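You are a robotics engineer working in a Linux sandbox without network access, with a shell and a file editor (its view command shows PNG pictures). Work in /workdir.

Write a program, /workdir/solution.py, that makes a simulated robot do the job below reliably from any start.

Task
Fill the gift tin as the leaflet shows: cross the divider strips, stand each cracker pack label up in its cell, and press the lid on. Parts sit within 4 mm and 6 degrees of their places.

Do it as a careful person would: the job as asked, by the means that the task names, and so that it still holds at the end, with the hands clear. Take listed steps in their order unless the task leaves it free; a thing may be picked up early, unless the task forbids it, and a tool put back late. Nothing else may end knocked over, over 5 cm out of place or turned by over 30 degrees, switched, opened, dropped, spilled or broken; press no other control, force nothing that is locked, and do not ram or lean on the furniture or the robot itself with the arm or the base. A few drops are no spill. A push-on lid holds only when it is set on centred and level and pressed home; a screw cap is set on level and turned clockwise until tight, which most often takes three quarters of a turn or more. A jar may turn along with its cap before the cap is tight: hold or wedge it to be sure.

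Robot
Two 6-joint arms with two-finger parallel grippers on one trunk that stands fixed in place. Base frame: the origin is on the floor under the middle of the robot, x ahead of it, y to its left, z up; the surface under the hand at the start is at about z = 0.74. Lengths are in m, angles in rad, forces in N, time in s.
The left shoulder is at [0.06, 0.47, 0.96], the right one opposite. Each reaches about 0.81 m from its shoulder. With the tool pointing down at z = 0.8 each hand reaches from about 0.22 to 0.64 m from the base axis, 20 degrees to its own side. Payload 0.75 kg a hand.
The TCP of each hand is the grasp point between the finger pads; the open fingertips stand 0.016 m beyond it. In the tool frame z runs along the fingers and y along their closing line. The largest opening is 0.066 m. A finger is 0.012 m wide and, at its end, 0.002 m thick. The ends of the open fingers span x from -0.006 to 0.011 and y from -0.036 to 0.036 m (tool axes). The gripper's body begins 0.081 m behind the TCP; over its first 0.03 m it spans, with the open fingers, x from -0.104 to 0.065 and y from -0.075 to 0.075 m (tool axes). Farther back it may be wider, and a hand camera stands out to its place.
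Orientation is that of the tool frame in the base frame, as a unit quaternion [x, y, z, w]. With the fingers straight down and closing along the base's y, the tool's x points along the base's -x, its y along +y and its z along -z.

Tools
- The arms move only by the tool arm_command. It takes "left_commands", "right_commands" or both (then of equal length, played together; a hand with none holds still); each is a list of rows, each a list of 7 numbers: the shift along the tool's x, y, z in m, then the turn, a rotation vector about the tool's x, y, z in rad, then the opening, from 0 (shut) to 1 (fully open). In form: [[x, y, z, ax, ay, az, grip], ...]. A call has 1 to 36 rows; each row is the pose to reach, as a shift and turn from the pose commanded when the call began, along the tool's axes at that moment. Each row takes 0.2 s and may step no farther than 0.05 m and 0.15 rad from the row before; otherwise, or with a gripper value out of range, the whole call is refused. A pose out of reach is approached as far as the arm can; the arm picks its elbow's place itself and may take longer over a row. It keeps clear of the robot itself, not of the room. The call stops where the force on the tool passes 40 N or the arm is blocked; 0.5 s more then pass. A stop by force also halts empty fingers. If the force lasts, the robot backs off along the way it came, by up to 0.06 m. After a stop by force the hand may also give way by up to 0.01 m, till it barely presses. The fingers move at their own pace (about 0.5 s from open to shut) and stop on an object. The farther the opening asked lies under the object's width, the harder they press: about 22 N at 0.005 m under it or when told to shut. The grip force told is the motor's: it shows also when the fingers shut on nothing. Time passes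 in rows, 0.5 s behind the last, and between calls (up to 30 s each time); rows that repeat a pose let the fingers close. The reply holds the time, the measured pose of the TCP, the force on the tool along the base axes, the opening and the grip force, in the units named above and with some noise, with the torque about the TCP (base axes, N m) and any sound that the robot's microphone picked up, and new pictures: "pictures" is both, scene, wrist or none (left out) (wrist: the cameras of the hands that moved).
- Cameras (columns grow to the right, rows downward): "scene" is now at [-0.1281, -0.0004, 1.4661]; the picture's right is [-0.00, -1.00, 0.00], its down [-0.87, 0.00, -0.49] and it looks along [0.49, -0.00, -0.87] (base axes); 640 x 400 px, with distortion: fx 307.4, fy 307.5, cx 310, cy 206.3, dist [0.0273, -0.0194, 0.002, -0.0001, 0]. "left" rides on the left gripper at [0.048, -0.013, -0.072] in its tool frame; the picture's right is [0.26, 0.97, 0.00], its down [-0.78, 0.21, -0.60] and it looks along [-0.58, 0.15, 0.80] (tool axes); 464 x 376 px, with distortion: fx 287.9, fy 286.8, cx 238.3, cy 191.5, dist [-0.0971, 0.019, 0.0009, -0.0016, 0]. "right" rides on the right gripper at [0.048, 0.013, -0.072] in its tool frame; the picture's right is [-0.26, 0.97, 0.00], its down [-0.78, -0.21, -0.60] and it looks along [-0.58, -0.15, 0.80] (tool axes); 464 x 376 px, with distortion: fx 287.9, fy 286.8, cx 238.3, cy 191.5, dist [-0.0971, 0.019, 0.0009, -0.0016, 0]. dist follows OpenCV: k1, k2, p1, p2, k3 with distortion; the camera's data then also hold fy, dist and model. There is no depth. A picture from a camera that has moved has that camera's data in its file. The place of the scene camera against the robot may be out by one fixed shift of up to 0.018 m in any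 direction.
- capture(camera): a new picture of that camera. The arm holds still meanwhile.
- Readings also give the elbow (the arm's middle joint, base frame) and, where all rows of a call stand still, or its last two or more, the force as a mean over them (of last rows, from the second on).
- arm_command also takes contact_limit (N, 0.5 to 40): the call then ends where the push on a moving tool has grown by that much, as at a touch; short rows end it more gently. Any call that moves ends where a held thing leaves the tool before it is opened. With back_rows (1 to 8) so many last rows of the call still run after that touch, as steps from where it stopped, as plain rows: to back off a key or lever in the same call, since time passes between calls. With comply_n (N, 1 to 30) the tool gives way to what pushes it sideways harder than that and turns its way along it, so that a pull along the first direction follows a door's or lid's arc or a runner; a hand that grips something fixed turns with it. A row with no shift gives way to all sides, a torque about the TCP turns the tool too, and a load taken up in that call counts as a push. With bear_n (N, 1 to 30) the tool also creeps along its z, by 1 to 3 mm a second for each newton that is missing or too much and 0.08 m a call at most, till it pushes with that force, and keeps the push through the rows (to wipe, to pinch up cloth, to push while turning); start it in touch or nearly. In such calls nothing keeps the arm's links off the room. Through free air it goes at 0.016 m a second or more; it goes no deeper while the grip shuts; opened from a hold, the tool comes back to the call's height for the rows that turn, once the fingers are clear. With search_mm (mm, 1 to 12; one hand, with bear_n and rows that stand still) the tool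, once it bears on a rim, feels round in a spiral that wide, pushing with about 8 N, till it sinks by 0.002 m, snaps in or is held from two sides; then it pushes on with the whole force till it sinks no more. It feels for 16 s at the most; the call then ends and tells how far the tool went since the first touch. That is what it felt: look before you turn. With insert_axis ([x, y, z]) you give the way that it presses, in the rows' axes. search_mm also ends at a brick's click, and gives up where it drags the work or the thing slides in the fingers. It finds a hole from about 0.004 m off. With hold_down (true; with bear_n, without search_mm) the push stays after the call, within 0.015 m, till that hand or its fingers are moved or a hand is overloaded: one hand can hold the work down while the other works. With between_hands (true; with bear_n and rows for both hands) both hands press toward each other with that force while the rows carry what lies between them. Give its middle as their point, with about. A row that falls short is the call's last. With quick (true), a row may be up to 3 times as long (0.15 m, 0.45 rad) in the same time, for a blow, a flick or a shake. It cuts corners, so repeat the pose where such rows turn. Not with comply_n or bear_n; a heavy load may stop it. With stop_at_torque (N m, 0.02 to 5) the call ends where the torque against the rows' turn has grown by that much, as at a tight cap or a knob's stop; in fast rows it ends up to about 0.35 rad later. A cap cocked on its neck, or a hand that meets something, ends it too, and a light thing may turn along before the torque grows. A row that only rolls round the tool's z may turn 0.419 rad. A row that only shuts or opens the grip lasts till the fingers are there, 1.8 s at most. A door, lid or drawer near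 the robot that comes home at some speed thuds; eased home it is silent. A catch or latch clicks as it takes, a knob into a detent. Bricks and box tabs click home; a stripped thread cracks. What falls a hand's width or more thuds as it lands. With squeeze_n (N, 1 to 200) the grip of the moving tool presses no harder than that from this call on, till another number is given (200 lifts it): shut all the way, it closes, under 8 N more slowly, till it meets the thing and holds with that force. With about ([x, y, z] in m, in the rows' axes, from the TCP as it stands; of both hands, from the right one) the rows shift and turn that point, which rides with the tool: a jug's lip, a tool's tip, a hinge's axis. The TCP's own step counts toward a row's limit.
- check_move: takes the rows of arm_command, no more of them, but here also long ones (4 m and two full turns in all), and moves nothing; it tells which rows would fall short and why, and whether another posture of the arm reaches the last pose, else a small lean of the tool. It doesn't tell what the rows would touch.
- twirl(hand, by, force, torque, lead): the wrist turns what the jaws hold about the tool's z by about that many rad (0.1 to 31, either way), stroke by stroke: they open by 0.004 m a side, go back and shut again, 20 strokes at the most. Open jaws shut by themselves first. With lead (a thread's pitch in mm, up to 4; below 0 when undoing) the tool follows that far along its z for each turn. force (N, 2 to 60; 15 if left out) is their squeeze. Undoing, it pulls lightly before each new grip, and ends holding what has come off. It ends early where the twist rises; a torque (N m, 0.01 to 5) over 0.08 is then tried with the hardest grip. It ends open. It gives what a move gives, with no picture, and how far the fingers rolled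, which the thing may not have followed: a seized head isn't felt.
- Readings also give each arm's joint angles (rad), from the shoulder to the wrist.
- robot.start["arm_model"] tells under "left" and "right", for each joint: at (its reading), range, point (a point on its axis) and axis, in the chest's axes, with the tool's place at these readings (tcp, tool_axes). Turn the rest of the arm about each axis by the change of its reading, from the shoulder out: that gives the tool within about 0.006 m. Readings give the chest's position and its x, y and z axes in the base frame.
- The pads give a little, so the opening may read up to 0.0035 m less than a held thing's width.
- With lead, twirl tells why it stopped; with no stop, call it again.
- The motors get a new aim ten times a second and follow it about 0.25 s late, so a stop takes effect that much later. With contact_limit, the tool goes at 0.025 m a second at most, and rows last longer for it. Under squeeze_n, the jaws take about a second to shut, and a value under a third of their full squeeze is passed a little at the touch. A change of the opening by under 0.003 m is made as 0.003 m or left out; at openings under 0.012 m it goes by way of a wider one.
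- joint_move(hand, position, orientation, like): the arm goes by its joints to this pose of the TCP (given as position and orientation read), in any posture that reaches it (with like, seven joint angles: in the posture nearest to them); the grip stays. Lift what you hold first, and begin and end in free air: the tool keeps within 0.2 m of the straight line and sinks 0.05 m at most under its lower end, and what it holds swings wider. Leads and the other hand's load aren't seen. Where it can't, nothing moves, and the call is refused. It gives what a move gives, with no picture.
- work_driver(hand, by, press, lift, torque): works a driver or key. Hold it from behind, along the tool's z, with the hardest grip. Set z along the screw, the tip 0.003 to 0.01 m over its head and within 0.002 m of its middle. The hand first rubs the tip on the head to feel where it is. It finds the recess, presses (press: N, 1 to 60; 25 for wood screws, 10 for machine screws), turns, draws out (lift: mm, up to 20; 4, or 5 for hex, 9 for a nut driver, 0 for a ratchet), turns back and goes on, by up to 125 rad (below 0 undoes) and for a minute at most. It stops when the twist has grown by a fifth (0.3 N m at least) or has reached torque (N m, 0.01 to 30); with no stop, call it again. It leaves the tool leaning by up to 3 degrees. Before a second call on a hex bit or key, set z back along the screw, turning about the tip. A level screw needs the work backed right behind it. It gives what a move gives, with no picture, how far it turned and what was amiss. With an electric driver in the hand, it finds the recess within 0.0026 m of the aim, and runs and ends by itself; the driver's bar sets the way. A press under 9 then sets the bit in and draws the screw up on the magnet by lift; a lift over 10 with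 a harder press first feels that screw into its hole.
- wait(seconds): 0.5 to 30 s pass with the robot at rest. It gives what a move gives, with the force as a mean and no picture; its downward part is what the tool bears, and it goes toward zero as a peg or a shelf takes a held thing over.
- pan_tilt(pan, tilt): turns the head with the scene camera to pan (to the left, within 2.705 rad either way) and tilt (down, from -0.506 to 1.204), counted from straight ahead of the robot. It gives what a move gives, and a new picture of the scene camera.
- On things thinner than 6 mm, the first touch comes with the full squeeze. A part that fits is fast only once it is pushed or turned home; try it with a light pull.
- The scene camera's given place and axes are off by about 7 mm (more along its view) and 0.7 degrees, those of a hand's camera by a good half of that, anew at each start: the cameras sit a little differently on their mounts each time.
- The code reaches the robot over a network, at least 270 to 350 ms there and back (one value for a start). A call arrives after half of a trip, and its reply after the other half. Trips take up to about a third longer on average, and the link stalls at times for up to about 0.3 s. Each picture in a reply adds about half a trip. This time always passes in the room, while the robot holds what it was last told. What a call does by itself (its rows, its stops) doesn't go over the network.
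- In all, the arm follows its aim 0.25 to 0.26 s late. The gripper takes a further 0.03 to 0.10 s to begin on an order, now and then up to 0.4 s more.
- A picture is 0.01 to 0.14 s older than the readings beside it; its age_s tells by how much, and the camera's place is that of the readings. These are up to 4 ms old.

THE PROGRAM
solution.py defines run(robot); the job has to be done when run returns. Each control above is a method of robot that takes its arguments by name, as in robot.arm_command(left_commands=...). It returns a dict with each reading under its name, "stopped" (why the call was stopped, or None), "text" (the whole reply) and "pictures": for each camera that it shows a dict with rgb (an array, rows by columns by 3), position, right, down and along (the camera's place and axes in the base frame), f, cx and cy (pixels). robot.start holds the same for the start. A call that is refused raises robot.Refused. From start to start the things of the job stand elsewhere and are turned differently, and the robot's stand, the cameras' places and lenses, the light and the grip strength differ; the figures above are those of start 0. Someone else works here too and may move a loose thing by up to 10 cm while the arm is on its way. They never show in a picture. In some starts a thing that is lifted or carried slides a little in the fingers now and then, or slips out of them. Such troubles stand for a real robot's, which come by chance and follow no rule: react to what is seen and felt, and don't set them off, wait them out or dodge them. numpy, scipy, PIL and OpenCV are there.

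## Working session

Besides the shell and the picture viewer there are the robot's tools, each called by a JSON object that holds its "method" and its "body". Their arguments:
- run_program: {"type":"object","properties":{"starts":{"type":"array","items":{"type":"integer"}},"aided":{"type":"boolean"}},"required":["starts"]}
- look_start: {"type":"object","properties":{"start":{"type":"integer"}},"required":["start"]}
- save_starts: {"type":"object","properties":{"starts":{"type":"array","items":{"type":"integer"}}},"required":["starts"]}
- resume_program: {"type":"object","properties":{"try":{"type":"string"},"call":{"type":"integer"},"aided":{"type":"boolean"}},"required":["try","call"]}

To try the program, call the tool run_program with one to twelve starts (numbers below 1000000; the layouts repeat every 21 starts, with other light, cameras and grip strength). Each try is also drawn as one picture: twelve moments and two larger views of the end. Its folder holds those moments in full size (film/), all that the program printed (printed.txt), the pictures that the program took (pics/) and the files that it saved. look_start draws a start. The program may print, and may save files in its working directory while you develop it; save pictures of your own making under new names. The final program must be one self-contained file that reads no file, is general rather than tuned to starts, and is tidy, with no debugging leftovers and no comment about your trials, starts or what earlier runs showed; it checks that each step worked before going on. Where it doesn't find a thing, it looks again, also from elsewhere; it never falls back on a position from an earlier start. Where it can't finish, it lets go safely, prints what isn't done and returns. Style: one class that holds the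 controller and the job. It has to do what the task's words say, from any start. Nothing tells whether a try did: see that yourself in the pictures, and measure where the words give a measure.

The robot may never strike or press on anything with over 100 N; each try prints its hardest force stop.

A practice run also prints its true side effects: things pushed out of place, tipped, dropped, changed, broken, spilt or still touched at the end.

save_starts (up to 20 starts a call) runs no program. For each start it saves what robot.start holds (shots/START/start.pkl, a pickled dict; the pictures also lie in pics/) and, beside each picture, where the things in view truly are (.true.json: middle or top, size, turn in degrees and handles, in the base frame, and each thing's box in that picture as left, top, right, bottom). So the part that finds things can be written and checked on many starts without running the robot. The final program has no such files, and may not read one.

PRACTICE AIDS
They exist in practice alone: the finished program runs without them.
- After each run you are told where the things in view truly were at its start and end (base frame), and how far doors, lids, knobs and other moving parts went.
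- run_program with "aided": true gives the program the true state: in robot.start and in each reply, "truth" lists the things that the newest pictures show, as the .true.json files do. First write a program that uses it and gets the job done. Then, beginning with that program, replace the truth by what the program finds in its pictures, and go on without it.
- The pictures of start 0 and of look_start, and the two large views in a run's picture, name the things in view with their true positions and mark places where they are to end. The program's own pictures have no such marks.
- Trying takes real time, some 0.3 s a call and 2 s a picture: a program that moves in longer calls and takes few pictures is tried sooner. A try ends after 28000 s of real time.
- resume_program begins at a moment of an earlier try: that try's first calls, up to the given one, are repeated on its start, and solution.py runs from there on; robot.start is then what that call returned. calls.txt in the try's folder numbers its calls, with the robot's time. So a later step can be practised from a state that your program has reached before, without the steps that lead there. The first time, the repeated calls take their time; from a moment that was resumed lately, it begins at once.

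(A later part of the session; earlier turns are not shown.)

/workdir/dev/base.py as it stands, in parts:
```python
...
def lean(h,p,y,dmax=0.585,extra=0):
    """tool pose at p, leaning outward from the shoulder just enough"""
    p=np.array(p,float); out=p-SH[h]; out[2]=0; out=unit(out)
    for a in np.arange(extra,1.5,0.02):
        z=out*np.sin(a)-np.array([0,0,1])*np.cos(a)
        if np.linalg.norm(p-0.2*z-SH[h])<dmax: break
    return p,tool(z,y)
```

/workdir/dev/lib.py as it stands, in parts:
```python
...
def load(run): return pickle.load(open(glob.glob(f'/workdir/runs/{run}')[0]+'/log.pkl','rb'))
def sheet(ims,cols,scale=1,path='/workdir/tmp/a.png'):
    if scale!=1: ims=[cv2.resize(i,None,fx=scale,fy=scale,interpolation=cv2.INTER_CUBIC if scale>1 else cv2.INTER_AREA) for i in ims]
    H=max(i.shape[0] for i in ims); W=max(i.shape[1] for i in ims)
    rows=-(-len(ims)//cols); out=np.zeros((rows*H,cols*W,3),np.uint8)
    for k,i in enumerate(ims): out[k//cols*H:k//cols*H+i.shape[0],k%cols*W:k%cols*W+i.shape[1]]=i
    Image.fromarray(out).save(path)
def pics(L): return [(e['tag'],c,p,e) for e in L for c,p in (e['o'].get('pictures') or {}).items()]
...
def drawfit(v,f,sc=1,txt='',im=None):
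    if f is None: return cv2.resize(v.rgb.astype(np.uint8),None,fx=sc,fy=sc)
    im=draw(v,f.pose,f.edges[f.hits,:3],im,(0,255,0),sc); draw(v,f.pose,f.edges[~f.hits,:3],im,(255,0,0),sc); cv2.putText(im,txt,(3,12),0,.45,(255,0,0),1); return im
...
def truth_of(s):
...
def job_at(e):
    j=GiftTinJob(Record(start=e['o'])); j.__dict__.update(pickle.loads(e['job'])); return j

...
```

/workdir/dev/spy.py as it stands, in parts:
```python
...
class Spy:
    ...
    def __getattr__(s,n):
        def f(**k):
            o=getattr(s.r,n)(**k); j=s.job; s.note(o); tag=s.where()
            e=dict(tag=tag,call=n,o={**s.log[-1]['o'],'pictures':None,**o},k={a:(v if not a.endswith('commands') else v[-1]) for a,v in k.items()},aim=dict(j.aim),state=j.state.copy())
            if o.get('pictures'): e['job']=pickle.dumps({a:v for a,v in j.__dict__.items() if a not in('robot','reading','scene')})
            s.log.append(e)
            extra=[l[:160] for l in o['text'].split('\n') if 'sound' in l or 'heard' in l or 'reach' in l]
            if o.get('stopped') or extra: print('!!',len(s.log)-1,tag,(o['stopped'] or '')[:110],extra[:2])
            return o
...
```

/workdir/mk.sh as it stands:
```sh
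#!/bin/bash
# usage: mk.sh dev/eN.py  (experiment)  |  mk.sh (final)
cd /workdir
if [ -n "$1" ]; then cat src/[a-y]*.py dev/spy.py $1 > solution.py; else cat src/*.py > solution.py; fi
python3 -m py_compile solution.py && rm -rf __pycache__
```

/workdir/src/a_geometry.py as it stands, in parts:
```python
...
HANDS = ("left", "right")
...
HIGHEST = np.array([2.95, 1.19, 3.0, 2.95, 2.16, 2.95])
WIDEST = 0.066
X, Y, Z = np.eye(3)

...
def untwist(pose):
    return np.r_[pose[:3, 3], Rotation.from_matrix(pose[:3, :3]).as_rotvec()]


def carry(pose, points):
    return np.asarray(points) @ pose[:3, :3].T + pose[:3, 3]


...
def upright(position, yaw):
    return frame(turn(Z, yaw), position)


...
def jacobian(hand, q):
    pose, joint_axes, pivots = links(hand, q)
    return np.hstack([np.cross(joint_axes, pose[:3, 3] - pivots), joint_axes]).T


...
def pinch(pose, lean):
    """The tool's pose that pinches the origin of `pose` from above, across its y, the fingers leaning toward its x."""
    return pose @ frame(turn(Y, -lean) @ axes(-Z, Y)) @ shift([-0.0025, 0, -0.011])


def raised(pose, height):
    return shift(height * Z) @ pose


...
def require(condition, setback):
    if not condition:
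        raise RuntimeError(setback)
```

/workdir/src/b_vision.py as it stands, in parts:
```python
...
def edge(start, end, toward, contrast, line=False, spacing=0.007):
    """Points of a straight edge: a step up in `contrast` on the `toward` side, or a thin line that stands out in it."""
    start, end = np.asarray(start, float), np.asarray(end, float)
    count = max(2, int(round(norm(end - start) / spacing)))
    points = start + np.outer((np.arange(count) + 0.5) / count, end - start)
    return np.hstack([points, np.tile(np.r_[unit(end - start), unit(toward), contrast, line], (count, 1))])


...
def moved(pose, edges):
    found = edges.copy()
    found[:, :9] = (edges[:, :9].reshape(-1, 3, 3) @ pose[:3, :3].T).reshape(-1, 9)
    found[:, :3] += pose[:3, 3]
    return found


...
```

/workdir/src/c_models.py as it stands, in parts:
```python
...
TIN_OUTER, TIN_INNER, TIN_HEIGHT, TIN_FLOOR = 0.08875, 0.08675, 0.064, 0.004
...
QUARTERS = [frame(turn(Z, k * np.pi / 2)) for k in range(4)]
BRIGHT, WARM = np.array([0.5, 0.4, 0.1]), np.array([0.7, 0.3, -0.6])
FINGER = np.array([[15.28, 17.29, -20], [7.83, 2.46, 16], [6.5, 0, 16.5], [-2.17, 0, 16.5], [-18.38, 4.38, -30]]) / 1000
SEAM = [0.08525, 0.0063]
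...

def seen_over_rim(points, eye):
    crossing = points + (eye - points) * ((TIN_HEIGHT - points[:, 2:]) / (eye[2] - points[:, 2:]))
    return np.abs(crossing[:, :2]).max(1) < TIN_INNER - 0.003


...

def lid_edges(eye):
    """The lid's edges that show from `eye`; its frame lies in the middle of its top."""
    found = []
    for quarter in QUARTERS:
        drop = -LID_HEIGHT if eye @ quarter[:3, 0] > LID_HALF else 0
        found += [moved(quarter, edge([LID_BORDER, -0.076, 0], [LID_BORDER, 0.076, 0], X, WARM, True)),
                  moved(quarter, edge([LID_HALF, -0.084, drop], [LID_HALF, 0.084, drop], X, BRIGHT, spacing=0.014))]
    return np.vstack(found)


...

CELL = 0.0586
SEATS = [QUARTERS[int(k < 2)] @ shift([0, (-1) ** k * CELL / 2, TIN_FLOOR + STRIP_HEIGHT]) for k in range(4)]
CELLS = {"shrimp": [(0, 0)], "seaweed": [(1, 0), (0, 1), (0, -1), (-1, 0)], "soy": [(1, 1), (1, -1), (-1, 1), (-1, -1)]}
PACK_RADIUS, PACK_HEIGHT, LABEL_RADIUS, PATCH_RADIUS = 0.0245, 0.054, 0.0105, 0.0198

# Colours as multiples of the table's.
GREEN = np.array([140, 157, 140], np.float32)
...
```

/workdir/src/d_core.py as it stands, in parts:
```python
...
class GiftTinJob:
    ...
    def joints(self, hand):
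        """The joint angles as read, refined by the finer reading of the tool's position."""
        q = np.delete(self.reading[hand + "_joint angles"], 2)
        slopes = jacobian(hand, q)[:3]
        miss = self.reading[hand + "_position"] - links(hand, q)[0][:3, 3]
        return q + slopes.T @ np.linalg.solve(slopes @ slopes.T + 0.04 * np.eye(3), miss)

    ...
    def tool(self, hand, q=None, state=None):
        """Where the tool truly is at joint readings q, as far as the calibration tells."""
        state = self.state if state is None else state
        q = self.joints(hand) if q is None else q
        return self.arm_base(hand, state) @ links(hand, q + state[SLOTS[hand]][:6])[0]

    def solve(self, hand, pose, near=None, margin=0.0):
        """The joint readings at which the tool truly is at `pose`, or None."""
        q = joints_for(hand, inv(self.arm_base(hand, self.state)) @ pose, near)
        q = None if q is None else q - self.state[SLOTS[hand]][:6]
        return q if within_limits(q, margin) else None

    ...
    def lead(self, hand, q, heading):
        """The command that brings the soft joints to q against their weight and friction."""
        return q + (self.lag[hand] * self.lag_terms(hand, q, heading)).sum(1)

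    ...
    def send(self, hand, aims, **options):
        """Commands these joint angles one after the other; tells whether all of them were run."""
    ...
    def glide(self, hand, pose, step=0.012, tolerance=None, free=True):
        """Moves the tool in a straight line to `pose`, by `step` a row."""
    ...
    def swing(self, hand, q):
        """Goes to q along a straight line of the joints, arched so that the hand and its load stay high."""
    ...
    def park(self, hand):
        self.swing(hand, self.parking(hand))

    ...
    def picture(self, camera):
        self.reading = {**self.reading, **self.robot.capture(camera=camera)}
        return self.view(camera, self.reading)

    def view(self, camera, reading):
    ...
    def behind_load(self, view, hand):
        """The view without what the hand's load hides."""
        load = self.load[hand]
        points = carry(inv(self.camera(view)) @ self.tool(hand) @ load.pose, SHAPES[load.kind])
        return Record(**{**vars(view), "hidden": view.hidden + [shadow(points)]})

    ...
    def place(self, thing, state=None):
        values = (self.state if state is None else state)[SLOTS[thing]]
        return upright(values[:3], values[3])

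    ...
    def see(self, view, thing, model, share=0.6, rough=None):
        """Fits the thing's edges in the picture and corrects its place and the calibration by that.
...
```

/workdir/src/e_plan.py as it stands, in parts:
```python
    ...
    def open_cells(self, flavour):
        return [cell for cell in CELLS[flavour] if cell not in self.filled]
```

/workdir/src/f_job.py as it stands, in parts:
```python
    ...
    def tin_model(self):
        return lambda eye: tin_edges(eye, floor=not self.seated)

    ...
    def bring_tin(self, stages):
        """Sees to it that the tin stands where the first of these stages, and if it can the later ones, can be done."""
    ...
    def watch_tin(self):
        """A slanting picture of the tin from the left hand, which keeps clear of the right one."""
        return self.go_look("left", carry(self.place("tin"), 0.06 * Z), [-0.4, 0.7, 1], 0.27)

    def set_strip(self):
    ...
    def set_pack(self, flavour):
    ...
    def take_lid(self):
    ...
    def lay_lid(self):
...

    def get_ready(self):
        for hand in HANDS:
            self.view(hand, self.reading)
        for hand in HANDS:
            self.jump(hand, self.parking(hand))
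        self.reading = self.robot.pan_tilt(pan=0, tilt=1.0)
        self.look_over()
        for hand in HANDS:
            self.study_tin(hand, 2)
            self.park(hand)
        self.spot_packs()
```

```bash
cd /workdir && cat dev/lib.py dev/notes.py dev/v.py; ls; ls runs 2>/dev/null | tail -5; cat tmp/t1.py
```

```text
import sys,pickle,glob,numpy as np,cv2
from PIL import Image
exec(compile(''.join(open(f).read() for f in sorted(glob.glob('/workdir/src/[a-y]*.py'))),'/workdir/solution.py','exec'))
np.set_printoptions(linewidth=200,suppress=True,precision=2)
def load(run): return pickle.load(open(glob.glob(f'/workdir/runs/{run}')[0]+'/log.pkl','rb'))
def sheet(ims,cols,scale=1,path='/workdir/tmp/a.png'):
    if scale!=1: ims=[cv2.resize(i,None,fx=scale,fy=scale,interpolation=cv2.INTER_CUBIC if scale>1 else cv2.INTER_AREA) for i in ims]
    H=max(i.shape[0] for i in ims); W=max(i.shape[1] for i in ims)
    rows=-(-len(ims)//cols); out=np.zeros((rows*H,cols*W,3),np.uint8)
    for k,i in enumerate(ims): out[k//cols*H:k//cols*H+i.shape[0],k%cols*W:k%cols*W+i.shape[1]]=i
    Image.fromarray(out).save(path)
def pics(L): return [(e['tag'],c,p,e) for e in L for c,p in (e['o'].get('pictures') or {}).items()]
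def draw(v,T,P,im=None,col=(255,0,0),sc=1,r=12):
    if im is None: im=cv2.resize(v.rgb.astype(np.uint8),None,fx=sc,fy=sc,interpolation=cv2.INTER_CUBIC)
    Q=carry(T,P); uv=project(v,Q)
    for (u,w),q in zip(uv,Q):
        if q[2]>0.005 and abs(u)<2000 and abs(w)<2000: cv2.circle(im,(int(((u+.5)*sc-.5)*16),int(((w+.5)*sc-.5)*16)),r,col,-1,cv2.LINE_AA,4)
    return im
def drawfit(v,f,sc=1,txt='',im=None):
    if f is None: return cv2.resize(v.rgb.astype(np.uint8),None,fx=sc,fy=sc)
    im=draw(v,f.pose,f.edges[f.hits,:3],im,(0,255,0),sc); draw(v,f.pose,f.edges[~f.hits,:3],im,(255,0,0),sc); cv2.putText(im,txt,(3,12),0,.45,(255,0,0),1); return im
def readpose(o,h): return frame(Rotation.from_quat(o[h+'_orientation']).as_matrix(),o[h+'_position'])
def readq(o,h): return np.delete(o[h+'_joint angles'],2)
def calib(v,h,w):
    N=camera_mount(h); A=adjoint(N); S=A@np.diag(np.array([.004]*3+[.005]*3)**2)@A.T
    return fit_model(v,inv(N),lambda eye:finger_edges(w),S)

def rect(v,T,o,ex,ey,xs,ys,res=.2,grid=10,gain=1.1):
    x=np.arange(*xs,res); y=np.arange(*ys,res)[::-1]
    P=(np.array(o)+x[None,:,None]*np.array(ex)+y[:,None,None]*np.array(ey))/1000
    uv=project(v,carry(T,P)).astype(np.float32)
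    im=np.clip(cv2.remap(v.rgb,uv[...,0],uv[...,1],cv2.INTER_CUBIC)*gain,0,255).astype(np.uint8)
    for g in range(int(np.ceil(xs[0]/grid))*grid,int(xs[1]),grid):
        u=int(round((g-xs[0])/res)); im[::6,u]=(255,0,0); cv2.putText(im,str(g),(u+1,10),0,.35,(0,0,255))
    for g in range(int(np.ceil(ys[0]/grid))*grid,int(ys[1]),grid):
        u=len(y)-1-int(round((g-ys[0])/res)); im[u,::6]=(255,0,0); cv2.putText(im,str(g),(0,u-1),0,.35,(0,0,255))
    return im

import json
def truth_of(s):
    out=[]
    for k in (s,s+21,s-21):
      for c in ('scene','left','right'):
        try: T=json.load(open(f'/workdir/shots/{k}/pics/000_{c}.true.json'))['things']
        except FileNotFoundError: continue
        for t in T:
            if not any(u['name']==t['name'] and np.linalg.norm(np.subtract(u['centre'],t['centre']))<.01 for u in out): out.append(t)
    return out
def fake(s=0):
    return GiftTinJob(Record(start=pickle.load(open(f'/workdir/shots/{s}/start.pkl','rb'))))
def job_at(e):
    j=GiftTinJob(Record(start=e['o'])); j.__dict__.update(pickle.loads(e['job'])); return j

def staged(s):
    j=fake(s); tr=truth_of(s)
    for k,n,z in (('tin','gift',TABLE),('lid','tin lid',.803)):
        t=[t for t in tr if n in t['name']][0]; j.loosen(k,.01,.04,upright([*t['centre'][:2],z],wrap(np.radians(t['yaw']),np.pi/2)))
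    t=[t for t in tr if 'divider' in t['name']]; j.loosen('rack',.01,.04,upright([*np.mean([x['centre'] for x in t],0)[:2],TABLE],wrap(np.radians(t[0]['yaw']),np.pi)))
    j.block=j.place('lid'); j.packs=[Record(flavour=t['name'].split()[0],top=np.array([*t['centre'][:2],.794])) for t in tr if 'pack' in t['name']]
    j.bare_table=lambda spot: not(spot[0]>.35 and spot[1]>.36)
    return j
exec(open('/workdir/dev/lib.py').read())
N=pickle.load(open(glob.glob(f'/workdir/runs/{sys.argv[1]}')[0]+'/notes.pkl','rb')); lo,hi=(int(a) for a in (sys.argv[2:4] or (0,9999)))
for i,tag,name,cam,what,f,d in N:
    if lo<=i<=hi: print(i,tag.split('/')[-1],cam,what,'FAIL' if f is None else f'{f.share:.2f} n{len(f.hits)}','' if d is None else (d*1000).round(1))
exec(open('/workdir/dev/lib.py').read())
P=pics(load(sys.argv[1])); idx=eval(sys.argv[2]) if len(sys.argv)>2 else range(len(P))
ims=[]
for i in idx:
    t,c,p,e=P[i]; im=p['rgb'].copy(); cv2.putText(im,f'{i} {t}',(3,12),0,0.4,(255,0,0),1); ims.append(im)
sheet(ims,int(sys.argv[3]) if len(sys.argv)>3 else 3,float(sys.argv[4]) if len(sys.argv)>4 else 1); print(len(P))
dev
mk.sh
pics
runs
shots
solution.py
src
start0
tmp
014_start5
015_start5
016_start5
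017_start5
018_start5
exec(open('dev/lib.py').read()); import time
for s in eval(sys.argv[1]):
    j=staged(s); t0=time.time(); w=j.awkwardness(j.place('tin'),.6); way=j.plan_way(); t1=time.time()
    if not way: print(s,'NO WAY',len(j.packs),t1-t0); continue
    d=j.plan_drag(way,HANDS); L=j.plan_lid(way[-1]); R=round(j.tin_room(way[-1]),3)
    print(s,w,way[-1][:2,3],round(yaw_of(way[-1]),2),R,'drag',d and (d.hand,round(float(d.cost),2),len(d.blocking)),'strips',np.array([j.plan_strip(k,k,way[-1]).cost for k in range(4)]),'lid',round(L.cost,2),L.near[3:],round(t1-t0,1),round(time.time()-t1,1),flush=True)
```

```bash
cd /workdir && cat > tmp/t2.py <<'E'
exec(open('dev/lib.py').read())
L=load('018_start5')
for i,e in enumerate(L):
    if 'lay_lid' in e['tag'] or 'take_lid' in e['tag']:
        tr=e['o'].get('truth') or []
        print(i,e['tag'],e['call'],round(e['o']['time'],1),e['o']['right_position'],e['o']['right_opening'],e['o']['right_force'],[(t['centre'],t['yaw'],t['tilt']) for t in tr if 'tin' in t['name']] if e['o'].get('pictures') else '')
E
python3 tmp/t2.py; python3 dev/notes.py 018_start5 0 999 | tail -8; ls runs/018_start5 runs/018_start5/pics | tail -30
```

```text
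42 take_lid/swing arm_command 147.4 [0.3567, -0.3852, 0.959] 0.0659 [5.7, 1.2, -1.4] 
43 take_lid capture 147.4 [0.3567, -0.3852, 0.959] 0.0659 [5.7, 1.2, -1.4] [([0.296, 0.012, 0.772], -90.0, 0), ([0.392, -0.387, 0.794], -61.0, 0)]
44 take_lid/swing arm_command 153.3 [0.4421, -0.5015, 0.8813] 0.0659 [1.1, -1.0, -2.2] 
45 take_lid capture 153.3 [0.4421, -0.5015, 0.8813] 0.0659 [1.1, -1.0, -2.2] [([0.296, 0.012, 0.772], -90.0, 0), ([0.392, -0.387, 0.794], -61.0, 0)]
46 take_lid/glide arm_command 158.2 [0.4408, -0.4939, 0.8009] 0.0451 [-0.4, 0.4, -2.9] 
47 take_lid/glide arm_command 161.7 [0.4371, -0.4716, 0.7951] 0.0451 [2.3, -1.4, -2.3] 
48 take_lid/grasp/squeeze arm_command 163.4 [0.4371, -0.4716, 0.7959] 0.0192 [2.0, -0.5, -0.3] 
49 take_lid/glide arm_command 166.9 [0.4373, -0.4706, 0.8256] 0.0166 [2.1, 0.5, -0.6] 
50 take_lid/glide arm_command 171.0 [0.4372, -0.4711, 0.8909] 0.016 [4.9, -2.7, -2.2] 
51 lay_lid capture 171.0 [0.4372, -0.4711, 0.8909] 0.016 [4.9, -2.7, -2.2] [([0.296, 0.012, 0.772], -90.0, 0), ([0.393, -0.389, 0.865], -61.0, 17)]
52 lay_lid/watch_tin/swing arm_command 177.5 [0.4372, -0.471, 0.8914] 0.016 [-2.3, 0.7, -1.2] 
53 lay_lid/watch_tin capture 177.5 [0.4372, -0.471, 0.8914] 0.016 [-2.3, 0.7, -1.2] [([0.296, 0.012, 0.772], -90.0, 0), ([0.393, -0.389, 0.866], -61.0, 17)]
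54 lay_lid/glide arm_command 186.2 [0.2948, -0.0986, 0.8915] 0.016 [-4.4, -5.7, 4.5] 
55 lay_lid/glide arm_command 188.5 [0.2883, -0.0805, 0.8921] 0.016 [-1.9, -0.7, 2.3] 
56 lay_lid capture 188.5 [0.2883, -0.0805, 0.8921] 0.016 [-1.9, -0.7, 2.3] [([0.296, 0.012, 0.772], -90.0, 0), ([0.293, 0.015, 0.88], -90.0, 7)]
57 lay_lid/glide arm_command 193.6 [0.291, -0.0809, 0.841] 0.016 [0.4, -0.9, -4.8] 
58 lay_lid/glide/glide arm_command 196.0 [0.2898, -0.0799, 0.8432] 0.016 [-0.8, 0.4, -0.2] 
59 lay_lid/glide/glide arm_command 198.5 [0.2907, -0.0807, 0.841] 0.016 [0.9, -0.9, -6.4] 
60 lay_lid/glide/glide arm_command 201.0 [0.2907, -0.0808, 0.8416] 0.016 [-1.1, -0.4, -0.8] 
61 lay_lid capture 201.0 [0.2907, -0.0808, 0.8416] 0.016 [-1.1, -0.4, -0.8] [([0.296, 0.012, 0.772], -90.0, 0), ([0.296, 0.015, 0.829], -90.0, 7)]
62 lay_lid/glide arm_command 204.0 [0.2905, -0.0807, 0.8409] 0.016 [0.1, -1.9, -5.6] 
63 lay_lid/glide/glide arm_command 206.6 [0.2905, -0.0801, 0.842] 0.016 [-1.6, -1.6, -1.6] 
64 lay_lid/glide arm_command 210.7 [0.2915, -0.0805, 0.824] 0.016 [1.4, -1.0, -1.4] 
65 lay_lid/glide arm_command 213.6 [0.2904, -0.0842, 0.8222] 0.016 [3.0, 2.0, -6.6] 
66 lay_lid capture 213.6 [0.2904, -0.0842, 0.8222] 0.016 [3.0, 2.0, -6.6] [([0.296, 0.01, 0.772], -90.0, 0), ([0.295, 0.011, 0.81], -90.0, 7)]
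67 lay_lid/squeeze arm_command 216.7 [0.2905, -0.0842, 0.8225] 0.0256 [1.2, -2.0, 1.0] 
68 lay_lid/glide arm_command 220.8 [0.292, -0.1097, 0.8248] 0.0262 [2.1, 0.1, -5.0] 
69 lay_lid capture 220.8 [0.292, -0.1097, 0.8248] 0.0262 [2.1, 0.1, -5.0] [([0.296, 0.01, 0.772], -90.0, 0), ([0.295, 0.012, 0.805], -90.0, 4)]
70 lay_lid/glide arm_command 225.0 [0.2898, -0.109, 0.9009] 0.0262 [-2.5, -1.1, -1.2] 
71 lay_lid/park/swing arm_command 232.7 [0.3003, -0.4702, 1.0518] 0.0262 [3.3, -0.5, 0.6] 
37 study_tin right tin 0.90 n124 
40 study_tin right tin 0.86 n127 
43 take_lid right lid 0.99 n121 
45 take_lid right lid 0.92 n77 
51 lay_lid scene right 1.00 n121 [ 0.8  0.2 -1.3 -2.1  8.7 -6.5]
53 watch_tin left tin 0.91 n159 
56 lay_lid left right 0.86 n93 [-0.5 -1.2  2.3  5.6  1.8  0.1]
61 lay_lid left right 0.87 n106 [ 0.1 -0.3 -1.   0.3 -4.7  0.2]
016_right.json
016_right.png
020_right.json
020_right.png
025_left.json
025_left.png
043_left.json
043_left.png
047_left.json
047_left.png
051_right.json
051_right.png
055_right.json
055_right.png
059_right.json
059_right.png
062_right.json
062_right.png
070_scene.json
070_scene.png
072_left.json
072_left.png
076_left.json
076_left.png
082_left.json
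082_left.png
088_left.json
088_left.png
092_left.json
092_left.png
```

```bash
cd /workdir && ls runs/018_start5; tail -32 runs/018_start5/calls.txt | cut -c1-120; ls dev; grep -l resume dev/* | head
```

```text
calls.txt
film
film.png
log.pkl
notes.pkl
pics
printed.txt
solution.py
41 143.6 s arm_command
42 147.4 s arm_command
43 147.8 s capture
44 153.3 s arm_command
45 153.7 s capture
46 158.2 s arm_command
47 161.7 s arm_command
48 163.4 s arm_command
49 166.9 s arm_command
50 171.0 s arm_command
51 171.4 s capture
52 177.5 s arm_command
53 177.9 s capture
54 186.2 s arm_command
55 188.5 s arm_command
56 188.8 s capture
57 193.6 s arm_command
58 196.0 s arm_command
59 198.5 s arm_command
60 201.0 s arm_command
61 201.4 s capture
62 204.0 s arm_command
63 206.6 s arm_command
64 210.7 s arm_command
65 213.6 s arm_command
66 214.0 s capture
67 216.7 s arm_command
68 220.8 s arm_command
69 221.2 s capture
70 225.0 s arm_command
71 232.7 s arm_command
72 238.2 s arm_command
base.py
e1.py
e2.py
e3.py
e4.py
e5.py
e6.py
e7.py
e8.py
e9.py
lib.py
notes.py
show.py
spy.py
v.py
vis.py
```

```bash
cd /workdir && python3 - <<'E'
exec(open('dev/lib.py').read())
P=pics(load('018_start5'))
ims=[P[i][2]['rgb'] for i in (-3,-2,-1)]
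sheet([im[60:330,60:420] for im in ims[1:]],2,1.8)
E
```

```text
(no output)
```

View /workdir/tmp/a.png

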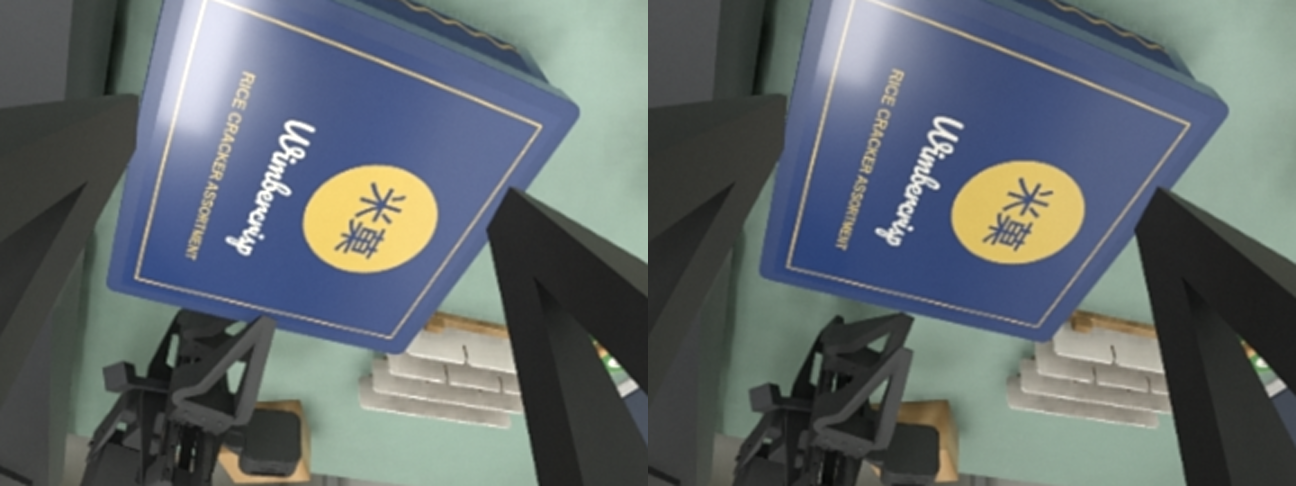

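```bash
cd /workdir && python3 - <<'E'
import re
s=open('dev/spy.py').read()
s=s.replace("""            if o.get('pictures'): e['job']=pickle.dumps({a:v for a,v in j.__dict__.items() if a not in('robot','reading','scene')})
""","""            e['job']=pickle.dumps({a:v for a,v in j.__dict__.items() if a not in('robot','reading','scene')})
""")
s+='''
def restore(job,run,call):
    L=pickle.load(open(f'/workdir/runs/{run}/log.pkl','rb')); off=L[0].get('offset',0); call-=off
    e=next(e for e in L[call::-1] if 'job' in e); job.__dict__.update(pickle.loads(e['job'])); job.aim=dict(L[call]['aim']); job.state=L[call]['state'].copy()
    job.reading={**L[call]['o'],**job.reading}; job.robot.log[0]['offset']=call+off; job.robot.log[0]['o']=job.reading
    e=next((e for e in L[call::-1] if 'scene' in (e['o'].get('pictures') or {})),None)
    if e: job.scene=job.view('scene',e['o'])
'''
open('dev/spy.py','w').write(s)
E
cat > dev/e10.py <<'E'
STIFF=np.array([40,120,120,10,35,10.])
def experiment(job,spy):
    say=lambda *a: print(*a,[(t['centre'],t['yaw'],t['tilt']) for t in spy.truth if 'tin' in t['name']])
    restore(job,'018_start5',71)
    h='left'; job.opening[h]=0
    P=pinch(job.place('tin')@upright([0,0,TIN_HEIGHT+.015],-1.),0); job.swing(h,job.solve(h,raised(P,.06))); job.glide(h,raised(P,.012),.005,.001); job.glide(h,raised(P,.002),.002,free=False)
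    q=job.joints(h); J=jacobian(h,q)[:3]
    for n in (0,4,8,12,16,20,25,30):
        a=job.lead(h,q,np.zeros(6))+J.T@(-n*Z)/STIFF
        ok=job.send(h,list(np.linspace(job.aim[h],a,5)[1:])+[a]*3); job.picture('left'); say(n,(job.tool(h)-P)[:3,3]*1000,job.reading[h+'_force'])
        if not ok: break
    job.glide(h,raised(P,.06)); job.watch_tin(); say('end')
E
./mk.sh dev/e10.py
```

```text
(no output)
```

{"method": "resume_program", "body": {"try": "018_start5", "call": 71, "aided": true}}

```text
start 5: the program ran to its end; ended at 276 s after 21 calls; force stops 1, the hardest at 44 N; side effects: none; picture: runs/019_start5/film.png
truly, at the start (base frame, m): gift tin middle [0.378, -0.005, 0.772], turned -93.0 degrees; divider strip middle [0.52, -0.135, 0.765], turned 4.0 degrees; divider strip middle [0.522, -0.169, 0.765], turned 4.0 degrees; divider strip middle [0.524, -0.203, 0.765], turned 4.0 degrees; divider strip middle [0.526, -0.237, 0.765], turned 4.0 degrees; seaweed cracker pack middle [0.597, -0.071, 0.767], turned -61.0 degrees; soy cracker pack middle [0.527, 0.188, 0.767], turned 48.0 degrees; soy cracker pack middle [0.34, 0.201, 0.767], turned 139.0 degrees; soy cracker pack middle [0.433, 0.182, 0.767], turned 23.0 degrees; seaweed cracker pack middle [0.386, 0.294, 0.767], turned -110.0 degrees; shrimp cracker pack middle [0.52, 0.103, 0.767], turned 107.0 degrees; seaweed cracker pack middle [0.712, 0.239, 0.767], turned 156.0 degrees; seaweed cracker pack middle [0.648, 0.132, 0.767], turned -179.0 degrees; soy cracker pack middle [0.631, 0.282, 0.767], turned 13.0 degrees; tin lid middle [0.392, -0.387, 0.794], turned -61.0 degrees; scorched heating bar middle [0.53, 0.505, 0.758], turned 0.0 degrees
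truly, at the end (base frame, m): gift tin middle [0.296, 0.01, 0.772], turned -90.0 degrees; divider strip middle [0.52, -0.135, 0.765], turned 4.0 degrees; divider strip middle [0.522, -0.169, 0.765], turned 4.0 degrees; divider strip middle [0.524, -0.203, 0.765], turned 4.0 degrees; divider strip middle [0.526, -0.237, 0.765], turned 4.0 degrees; seaweed cracker pack middle [0.597, -0.071, 0.767], turned -61.0 degrees; soy cracker pack middle [0.34, 0.201, 0.767], turned 139.0 degrees; soy cracker pack middle [0.433, 0.182, 0.767], turned 23.0 degrees; seaweed cracker pack middle [0.386, 0.294, 0.767], turned -110.0 degrees; shrimp cracker pack middle [0.52, 0.103, 0.767], turned 107.0 degrees; seaweed cracker pack middle [0.712, 0.239, 0.767], turned 156.0 degrees; seaweed cracker pack middle [0.648, 0.132, 0.767], turned -179.0 degrees; tin lid middle [0.296, 0.01, 0.799], turned -90.0 degrees; lid block middle [0.392, -0.387, 0.77], turned -61.0 degrees
0 [0.  0.1 0.9] [0.5, -1.5, 0.0] [([0.296, 0.01, 0.772], -90.0, 0), ([0.296, 0.01, 0.8], -90.0, 0)]
4 [-0.6  1.6 -3.3] [-4.4, 7.7, 3.0] [([0.296, 0.01, 0.772], -90.0, 0), ([0.296, 0.01, 0.8], -90.0, 0)]
8 [-0.4  1.5 -3.7] [1.7, -0.8, 13.5] [([0.296, 0.01, 0.772], -90.0, 0), ([0.296, 0.01, 0.8], -90.0, 0)]
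!! 11   ['heard: snap']
12 [-0.5  1.7 -4.7] [2.5, -3.5, 19.3] [([0.296, 0.01, 0.772], -90.0, 0), ([0.296, 0.01, 0.799], -90.0, 0)]
16 [-0.4  1.9 -4.8] [-3.8, 9.0, 27.8] [([0.296, 0.01, 0.772], -90.0, 0), ([0.296, 0.01, 0.799], -90.0, 0)]
20 [-0.4  1.8 -4.9] [1.2, -0.7, 39.0] [([0.296, 0.01, 0.772], -90.0, 0), ([0.296, 0.01, 0.799], -90.0, 0)]
!! 17  stopped in row 2 (left hand): the force on the tool passed its limit at 44 N (the readings are from after the  []
25 [ 0.5  2.5 -4.4] [-2.7, 6.1, -1.0] [([0.296, 0.01, 0.772], -90.0, 0), ([0.296, 0.01, 0.799], -90.0, 0)]
end [([0.296, 0.01, 0.772], -90.0, 0), ([0.296, 0.01, 0.799], -90.0, 0)]
calls 22 pics 8
```

```bash
cd /workdir && python3 - <<'E'
exec(open('dev/lib.py').read())
import collections
print(collections.Counter(tuple(sorted(collections.Counter(t['name'] for t in truth_of(s) if 'pack' in t['name']).items())) for s in range(21)))
print({t['name'] for s in range(21) for t in truth_of(s)})
ims=[]
for s in range(21):
    o=pickle.load(open(f'shots/{s}/start.pkl','rb')); ims.append(o['pictures']['scene']['rgb'][80:170,170:470])
sheet(ims,3,1.4)
E
```

```text
Counter({(('seaweed cracker pack', 4), ('shrimp cracker pack', 1), ('soy cracker pack', 4)): 21})
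{'scorched heating bar', 'soy cracker pack', 'strip rack', 'seaweed cracker pack', 'tin lid', 'new heating bar', 'shrimp cracker pack', 'gift tin', 'divider strip'}
```

View /workdir/tmp/a.png

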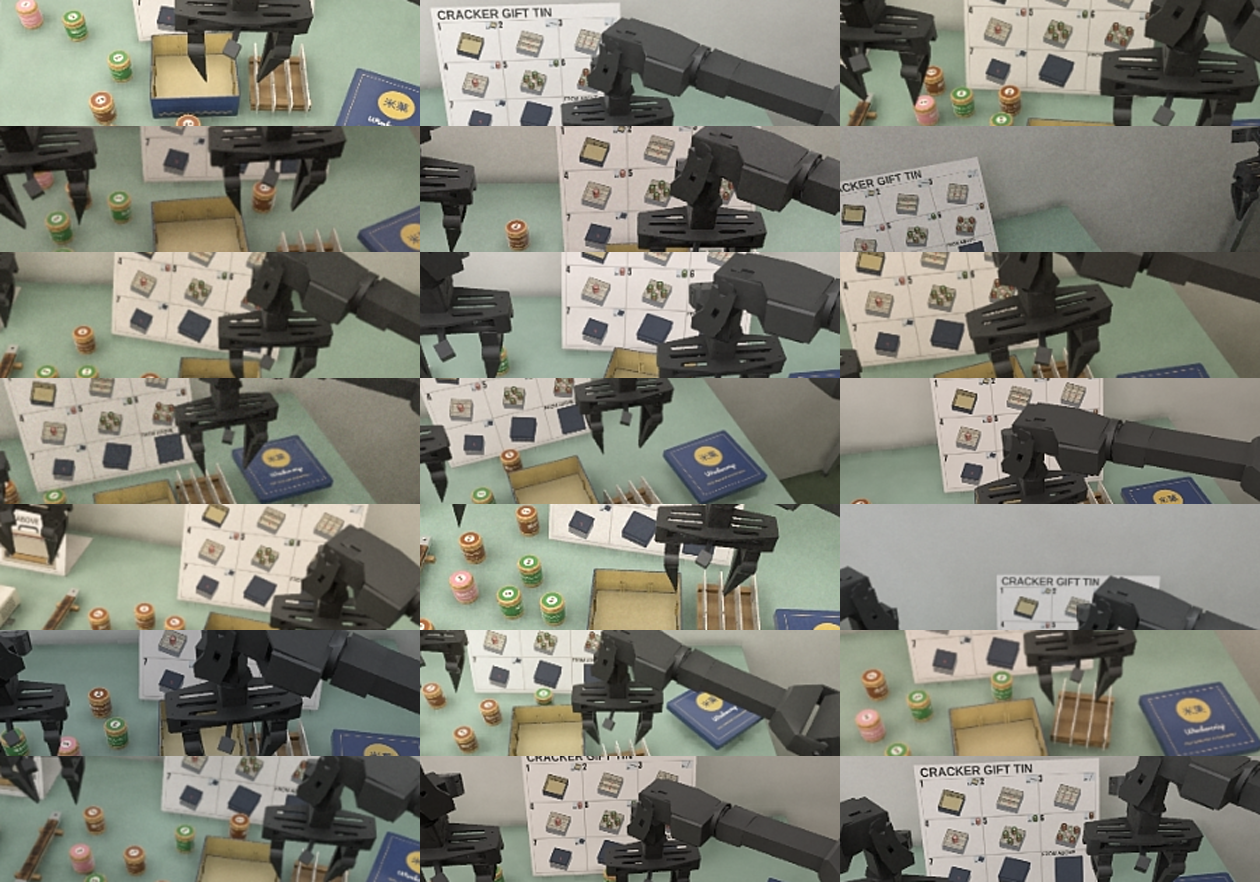

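```bash
cd /workdir && python3 - <<'E'
s=open('src/f_job.py').read()
s=s.replace('''    def get_ready(self):''','''    def lean(self, hand, force, until):
        """Leans down with the fingertips, harder and harder up to `force`; tells whether the sound `until` was heard."""
        q = self.joints(hand)
        rest, give = self.lead(hand, q, np.zeros(6)), -jacobian(hand, q)[2] / STIFFNESS
        for push in np.arange(12, 2 * force, 5):
            aims = list(np.linspace(self.aim[hand], rest + push * give, 5)[1:])
            going = self.send(hand, aims + aims[-1:] * 3)
            heard = until in self.reading["text"]
            if heard or not going or self.reading[hand + "_force"][2] > force:
                break
        self.send(hand, np.linspace(self.aim[hand], rest, 4)[1:])
        return heard

    def press_lid(self):
        hand, tin = "left", self.place("tin")
        self.opening[hand] = 0
        poses = (pinch(tin @ upright((TIN_HEIGHT + 0.009) * Z, heading), 0) for heading in np.arange(8) * np.pi / 4)
        pose = min(poses, key=lambda pose: np.inf if (q := self.solve(hand, pose, margin=0.1)) is None else abs(q[5]))
        self.swing(hand, self.solve(hand, raised(pose, 0.06)))
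        self.glide(hand, raised(pose, 0.02), 0.006)
        self.glide(hand, raised(pose, 0.002), 0.002, free=False)
        self.closed = self.lean(hand, 30, "snap")
        self.opening[hand] = WIDEST
        self.glide(hand, raised(pose, 0.06))
        self.watch_tin()
        require(self.closed, "the lid didn't snap on")

    def next_step(self):
        flavour = next((flavour for flavour in CELLS if self.open_cells(flavour)), None)
        if self.seated < 4:
            self.bring_tin(["strips", "packs", "lid"])
            self.set_strip()
        elif flavour:
            self.bring_tin(["packs", "lid"])
            self.set_pack(flavour)
        elif not self.covered:
            self.park("left")
            self.bring_tin(["lid"])
            self.take_lid()
            self.lay_lid()
        else:
            self.press_lid()

    def get_ready(self):''')
open('src/f_job.py','w').write(s)
s=open('src/a_geometry.py').read()
s=s.replace("WIDEST = 0.066\n","STIFFNESS = np.array([80, 240, 240, 20, 70, 20])\nWIDEST = 0.066\n")
open('src/a_geometry.py','w').write(s)
E
cat > dev/e11.py <<'E'
def experiment(job,spy):
    job.get_ready()
    while not job.closed: job.next_step()
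    for h in HANDS: job.park(h)
E
./mk.sh dev/e11.py
```

```text
(no output)
```

{"method": "run_program", "body": {"starts": [5], "aided": true}}

```text
start 5: the program ran to its end; ended at 178 s after 57 calls; force stops 0; side effects: tin strip is still touched; picture: runs/020_start5/film.png
truly, at the start (base frame, m): gift tin middle [0.378, -0.005, 0.772], turned -93.0 degrees; divider strip middle [0.52, -0.135, 0.765], turned 4.0 degrees; divider strip middle [0.522, -0.169, 0.765], turned 4.0 degrees; divider strip middle [0.524, -0.203, 0.765], turned 4.0 degrees; divider strip middle [0.526, -0.237, 0.765], turned 4.0 degrees; seaweed cracker pack middle [0.597, -0.071, 0.767], turned -61.0 degrees; soy cracker pack middle [0.527, 0.188, 0.767], turned 48.0 degrees; soy cracker pack middle [0.34, 0.201, 0.767], turned 139.0 degrees; soy cracker pack middle [0.433, 0.182, 0.767], turned 23.0 degrees; seaweed cracker pack middle [0.386, 0.294, 0.767], turned -110.0 degrees; shrimp cracker pack middle [0.52, 0.103, 0.767], turned 107.0 degrees; seaweed cracker pack middle [0.712, 0.239, 0.767], turned 156.0 degrees; seaweed cracker pack middle [0.648, 0.132, 0.767], turned -179.0 degrees; soy cracker pack middle [0.631, 0.282, 0.767], turned 13.0 degrees; tin lid middle [0.392, -0.387, 0.794], turned -61.0 degrees; scorched heating bar middle [0.53, 0.505, 0.758], turned 0.0 degrees
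truly, at the end (base frame, m): gift tin middle [0.378, -0.007, 0.772], turned -94.0 degrees; divider strip middle [0.349, -0.005, 0.761], turned 86.0 degrees; divider strip middle [0.408, -0.01, 0.832], turned 86.0 degrees; divider strip middle [0.524, -0.203, 0.765], turned 4.0 degrees; divider strip middle [0.526, -0.237, 0.765], turned 4.0 degrees; seaweed cracker pack middle [0.597, -0.071, 0.767], turned -61.0 degrees; soy cracker pack middle [0.527, 0.188, 0.767], turned 48.0 degrees; soy cracker pack middle [0.34, 0.201, 0.767], turned 139.0 degrees; soy cracker pack middle [0.433, 0.182, 0.767], turned 23.0 degrees; seaweed cracker pack middle [0.386, 0.294, 0.767], turned -110.0 degrees; shrimp cracker pack middle [0.52, 0.103, 0.767], turned 107.0 degrees; soy cracker pack middle [0.631, 0.282, 0.767], turned 13.0 degrees; tin lid middle [0.392, -0.387, 0.794], turned -61.0 degrees; strip rack middle [0.523, -0.186, 0.749], turned -86.0 degrees; lid block middle [0.392, -0.387, 0.77], turned -61.0 degrees; leaflet middle [0.819, -0.022, 0.873], turned -90.0 degrees
Traceback (most recent call last):
RuntimeError: the tin isn't where it was

calls 58 pics 16
```

```bash
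cd /workdir && python3 dev/notes.py 020_start5 && python3 dev/v.py 020_start5 "range(8,16)" 4 0.75
```

```text
4 look_over scene tin 0.84 n161 
4 look_over scene rack 0.98 n116 
4 look_over scene lid 0.92 n136 
6 study_tin left tin 0.95 n132 
9 study_tin left tin 0.94 n143 
12 study_tin right tin 0.98 n128 
15 study_tin right tin 0.77 n132 
18 take_strip right rack 0.90 n106 
20 take_strip right rack 0.97 n78 
29 set_strip right tin 0.96 n52 
31 watch_tin left tin 0.81 n115 
31 watch_tin left right 1.00 n51 [ -1.2   0.1   1.2   4.2 -13.1  -0.1]
47 watch_tin left tin 0.98 n111 
49 take_strip right rack 0.95 n65 
57 set_strip right tin FAIL 
16
```

View /workdir/tmp/a.png

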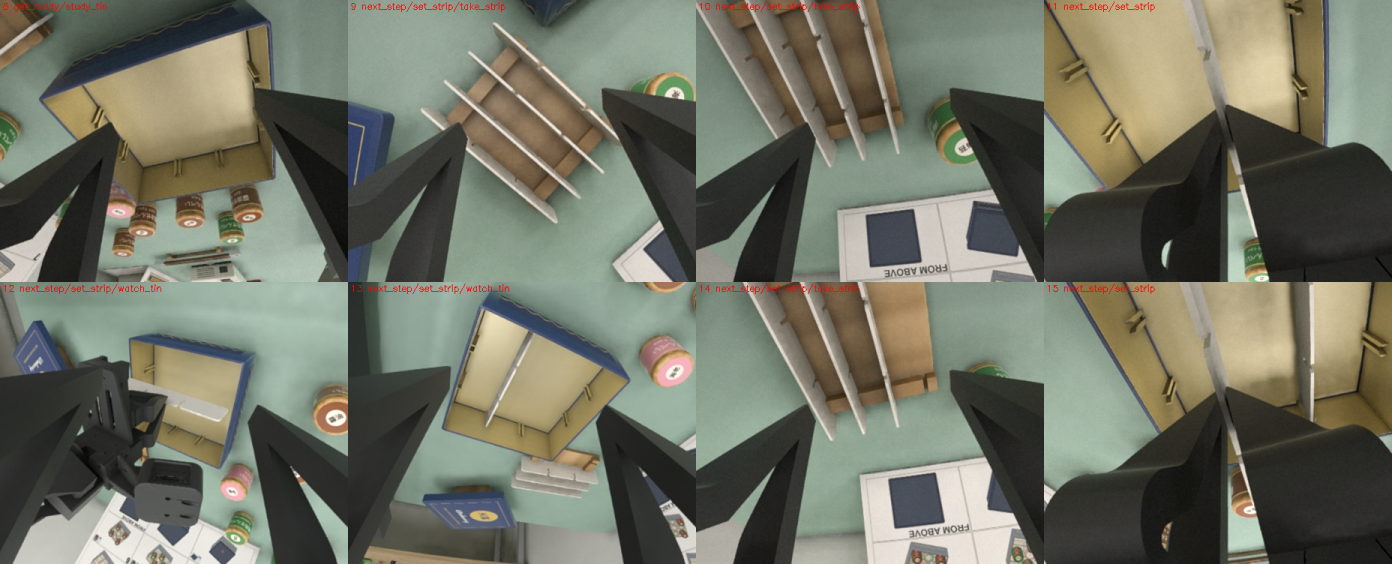

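```bash
cd /workdir && python3 - <<'E'
s=open('src/c_models.py').read()
a=s.index('def seen_over_rim'); b=s.index('def lid_edges')
s=s[:a]+s[b:]
s=s.replace('''# Colours as multiples of the table's.''','''
def open_to_view(points, eye, seated, cells):
    """Which points in the tin show from `eye`, past its walls, its strips and the packs in these cells."""
    def at_height(height):
        return points + (eye - points) * np.maximum(height - points[:, 2:], 0) / (eye[2] - points[:, 2:])

    seen = np.abs(at_height(TIN_HEIGHT)[:, :2]).max(1) < TIN_INNER - 0.002
    for seat in SEATS[:seated]:
        low, high = (carry(inv(seat), at_height(height))[:, 1] for height in (0, seat[2, 3] + 0.002))
        seen &= (points[:, 2] >= seat[2, 3] - 1e-6) | ((low * high > 0) & (np.minimum(abs(low), abs(high)) > 0.003))
    for cell, height in product(cells, np.linspace(0, TIN_FLOOR + PACK_HEIGHT, 5)):
        seen &= norm(at_height(height)[:, :2] - np.multiply(cell, CELL), axis=1) > PACK_RADIUS + 0.002
    return seen


def tin_edges(eye, seated=0, cells=()):
    """The tin's edges that show from `eye`; its frame lies in the middle of its underside."""
    outer, inner, end, spacing = [], [], 0.082, np.clip(0.025 * norm(eye), 0.004, 0.007)
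    for quarter in QUARTERS:
        def across(x, z, *kind, span=(-end, end)):
            return moved(quarter, edge([x, span[0], z], [x, span[1], z], *kind, spacing=spacing))

        beyond = eye @ quarter[:3, 0]
        if beyond < TIN_INNER - 0.012:
            outer.append(across((TIN_INNER + TIN_OUTER) / 2, TIN_HEIGHT, X, -BRIGHT, True))
        elif beyond > TIN_OUTER + 0.012:
            outer += [across(TIN_INNER, TIN_HEIGHT, -X, WARM), across(TIN_OUTER, 0.001, X, BRIGHT)]
        else:
            outer.append(across(TIN_OUTER, TIN_HEIGHT * (beyond < TIN_OUTER), X, BRIGHT))
        inner += [across(*SEAM, X, -BRIGHT, True, span=span) for span in BETWEEN_STRIPS]
    for seat in SEATS[:seated]:
        side = np.sign(carry(inv(seat), eye)[1])
        inner += [moved(seat, edge([start, -0.001 * side, 0], [stop, -0.001 * side, 0], side * Y, PALE, spacing=1.5 * spacing))
                  for start, stop in BETWEEN_STRIPS]
    inner = np.vstack(inner)
    return np.vstack([*outer, inner[open_to_view(inner[:, :3], eye, seated, cells)]])


# Colours as multiples of the table's.''')
s=s.replace("BRIGHT, WARM = np.array([0.5, 0.4, 0.1]), np.array([0.7, 0.3, -0.6])","BRIGHT, WARM, PALE = np.array([[0.5, 0.4, 0.1], [0.7, 0.3, -0.6], [-0.3, 0, 1.1]])")
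s=s.replace("CELL = 0.0586\n","CELL = 0.0586\nBETWEEN_STRIPS = ((-0.08, -0.038), (-0.021, 0.021), (0.038, 0.08))\n")
open('src/c_models.py','w').write(s)
s=open('src/f_job.py').read()
s=s.replace("tin_edges(eye, floor=not self.seated)","tin_edges(eye, self.seated, self.filled)")
open('src/f_job.py','w').write(s)
E
cat > dev/refit.py <<'E'
# refit.py RUN "pic indices" [cols scale]: refits the tin in these pictures with the current code
exec(open('/workdir/dev/lib.py').read())
P=pics(load(sys.argv[1])); ims=[]
for i in eval(sys.argv[2]):
    t,c,p,e=P[i]; j=job_at(e); v=j.view(c,e['o'])
    for h in HANDS:
        if j.load[h]: v=j.behind_load(v,h)
    b=j.place('tin'); f=j.see(v,'tin',j.tin_model(),0.)
    print(i,t,c,None if f is None else (round(f.share,2),len(f.hits),(untwist(inv(b)@j.place('tin'))*1000).round(1))); ims.append(drawfit(v,f,1,str(i)))
sheet(ims,int(sys.argv[3]) if len(sys.argv)>3 else 3,float(sys.argv[4]) if len(sys.argv)>4 else 1)
E
python3 dev/refit.py 020_start5 "[11,13,15]"
```

```text
11 next_step/set_strip right (np.float64(0.94), 79, array([ 0.2,  0.4, -0. ,  0. ,  0. ,  0.3]))
13 next_step/set_strip/watch_tin left (np.float64(0.88), 173, array([-0.7, -1.3,  0. ,  0. ,  0. , -0.2]))
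15 next_step/set_strip right (np.float64(0.84), 80, array([-0.5, -0.5, -0. ,  0. ,  0. , -1.6]))
```

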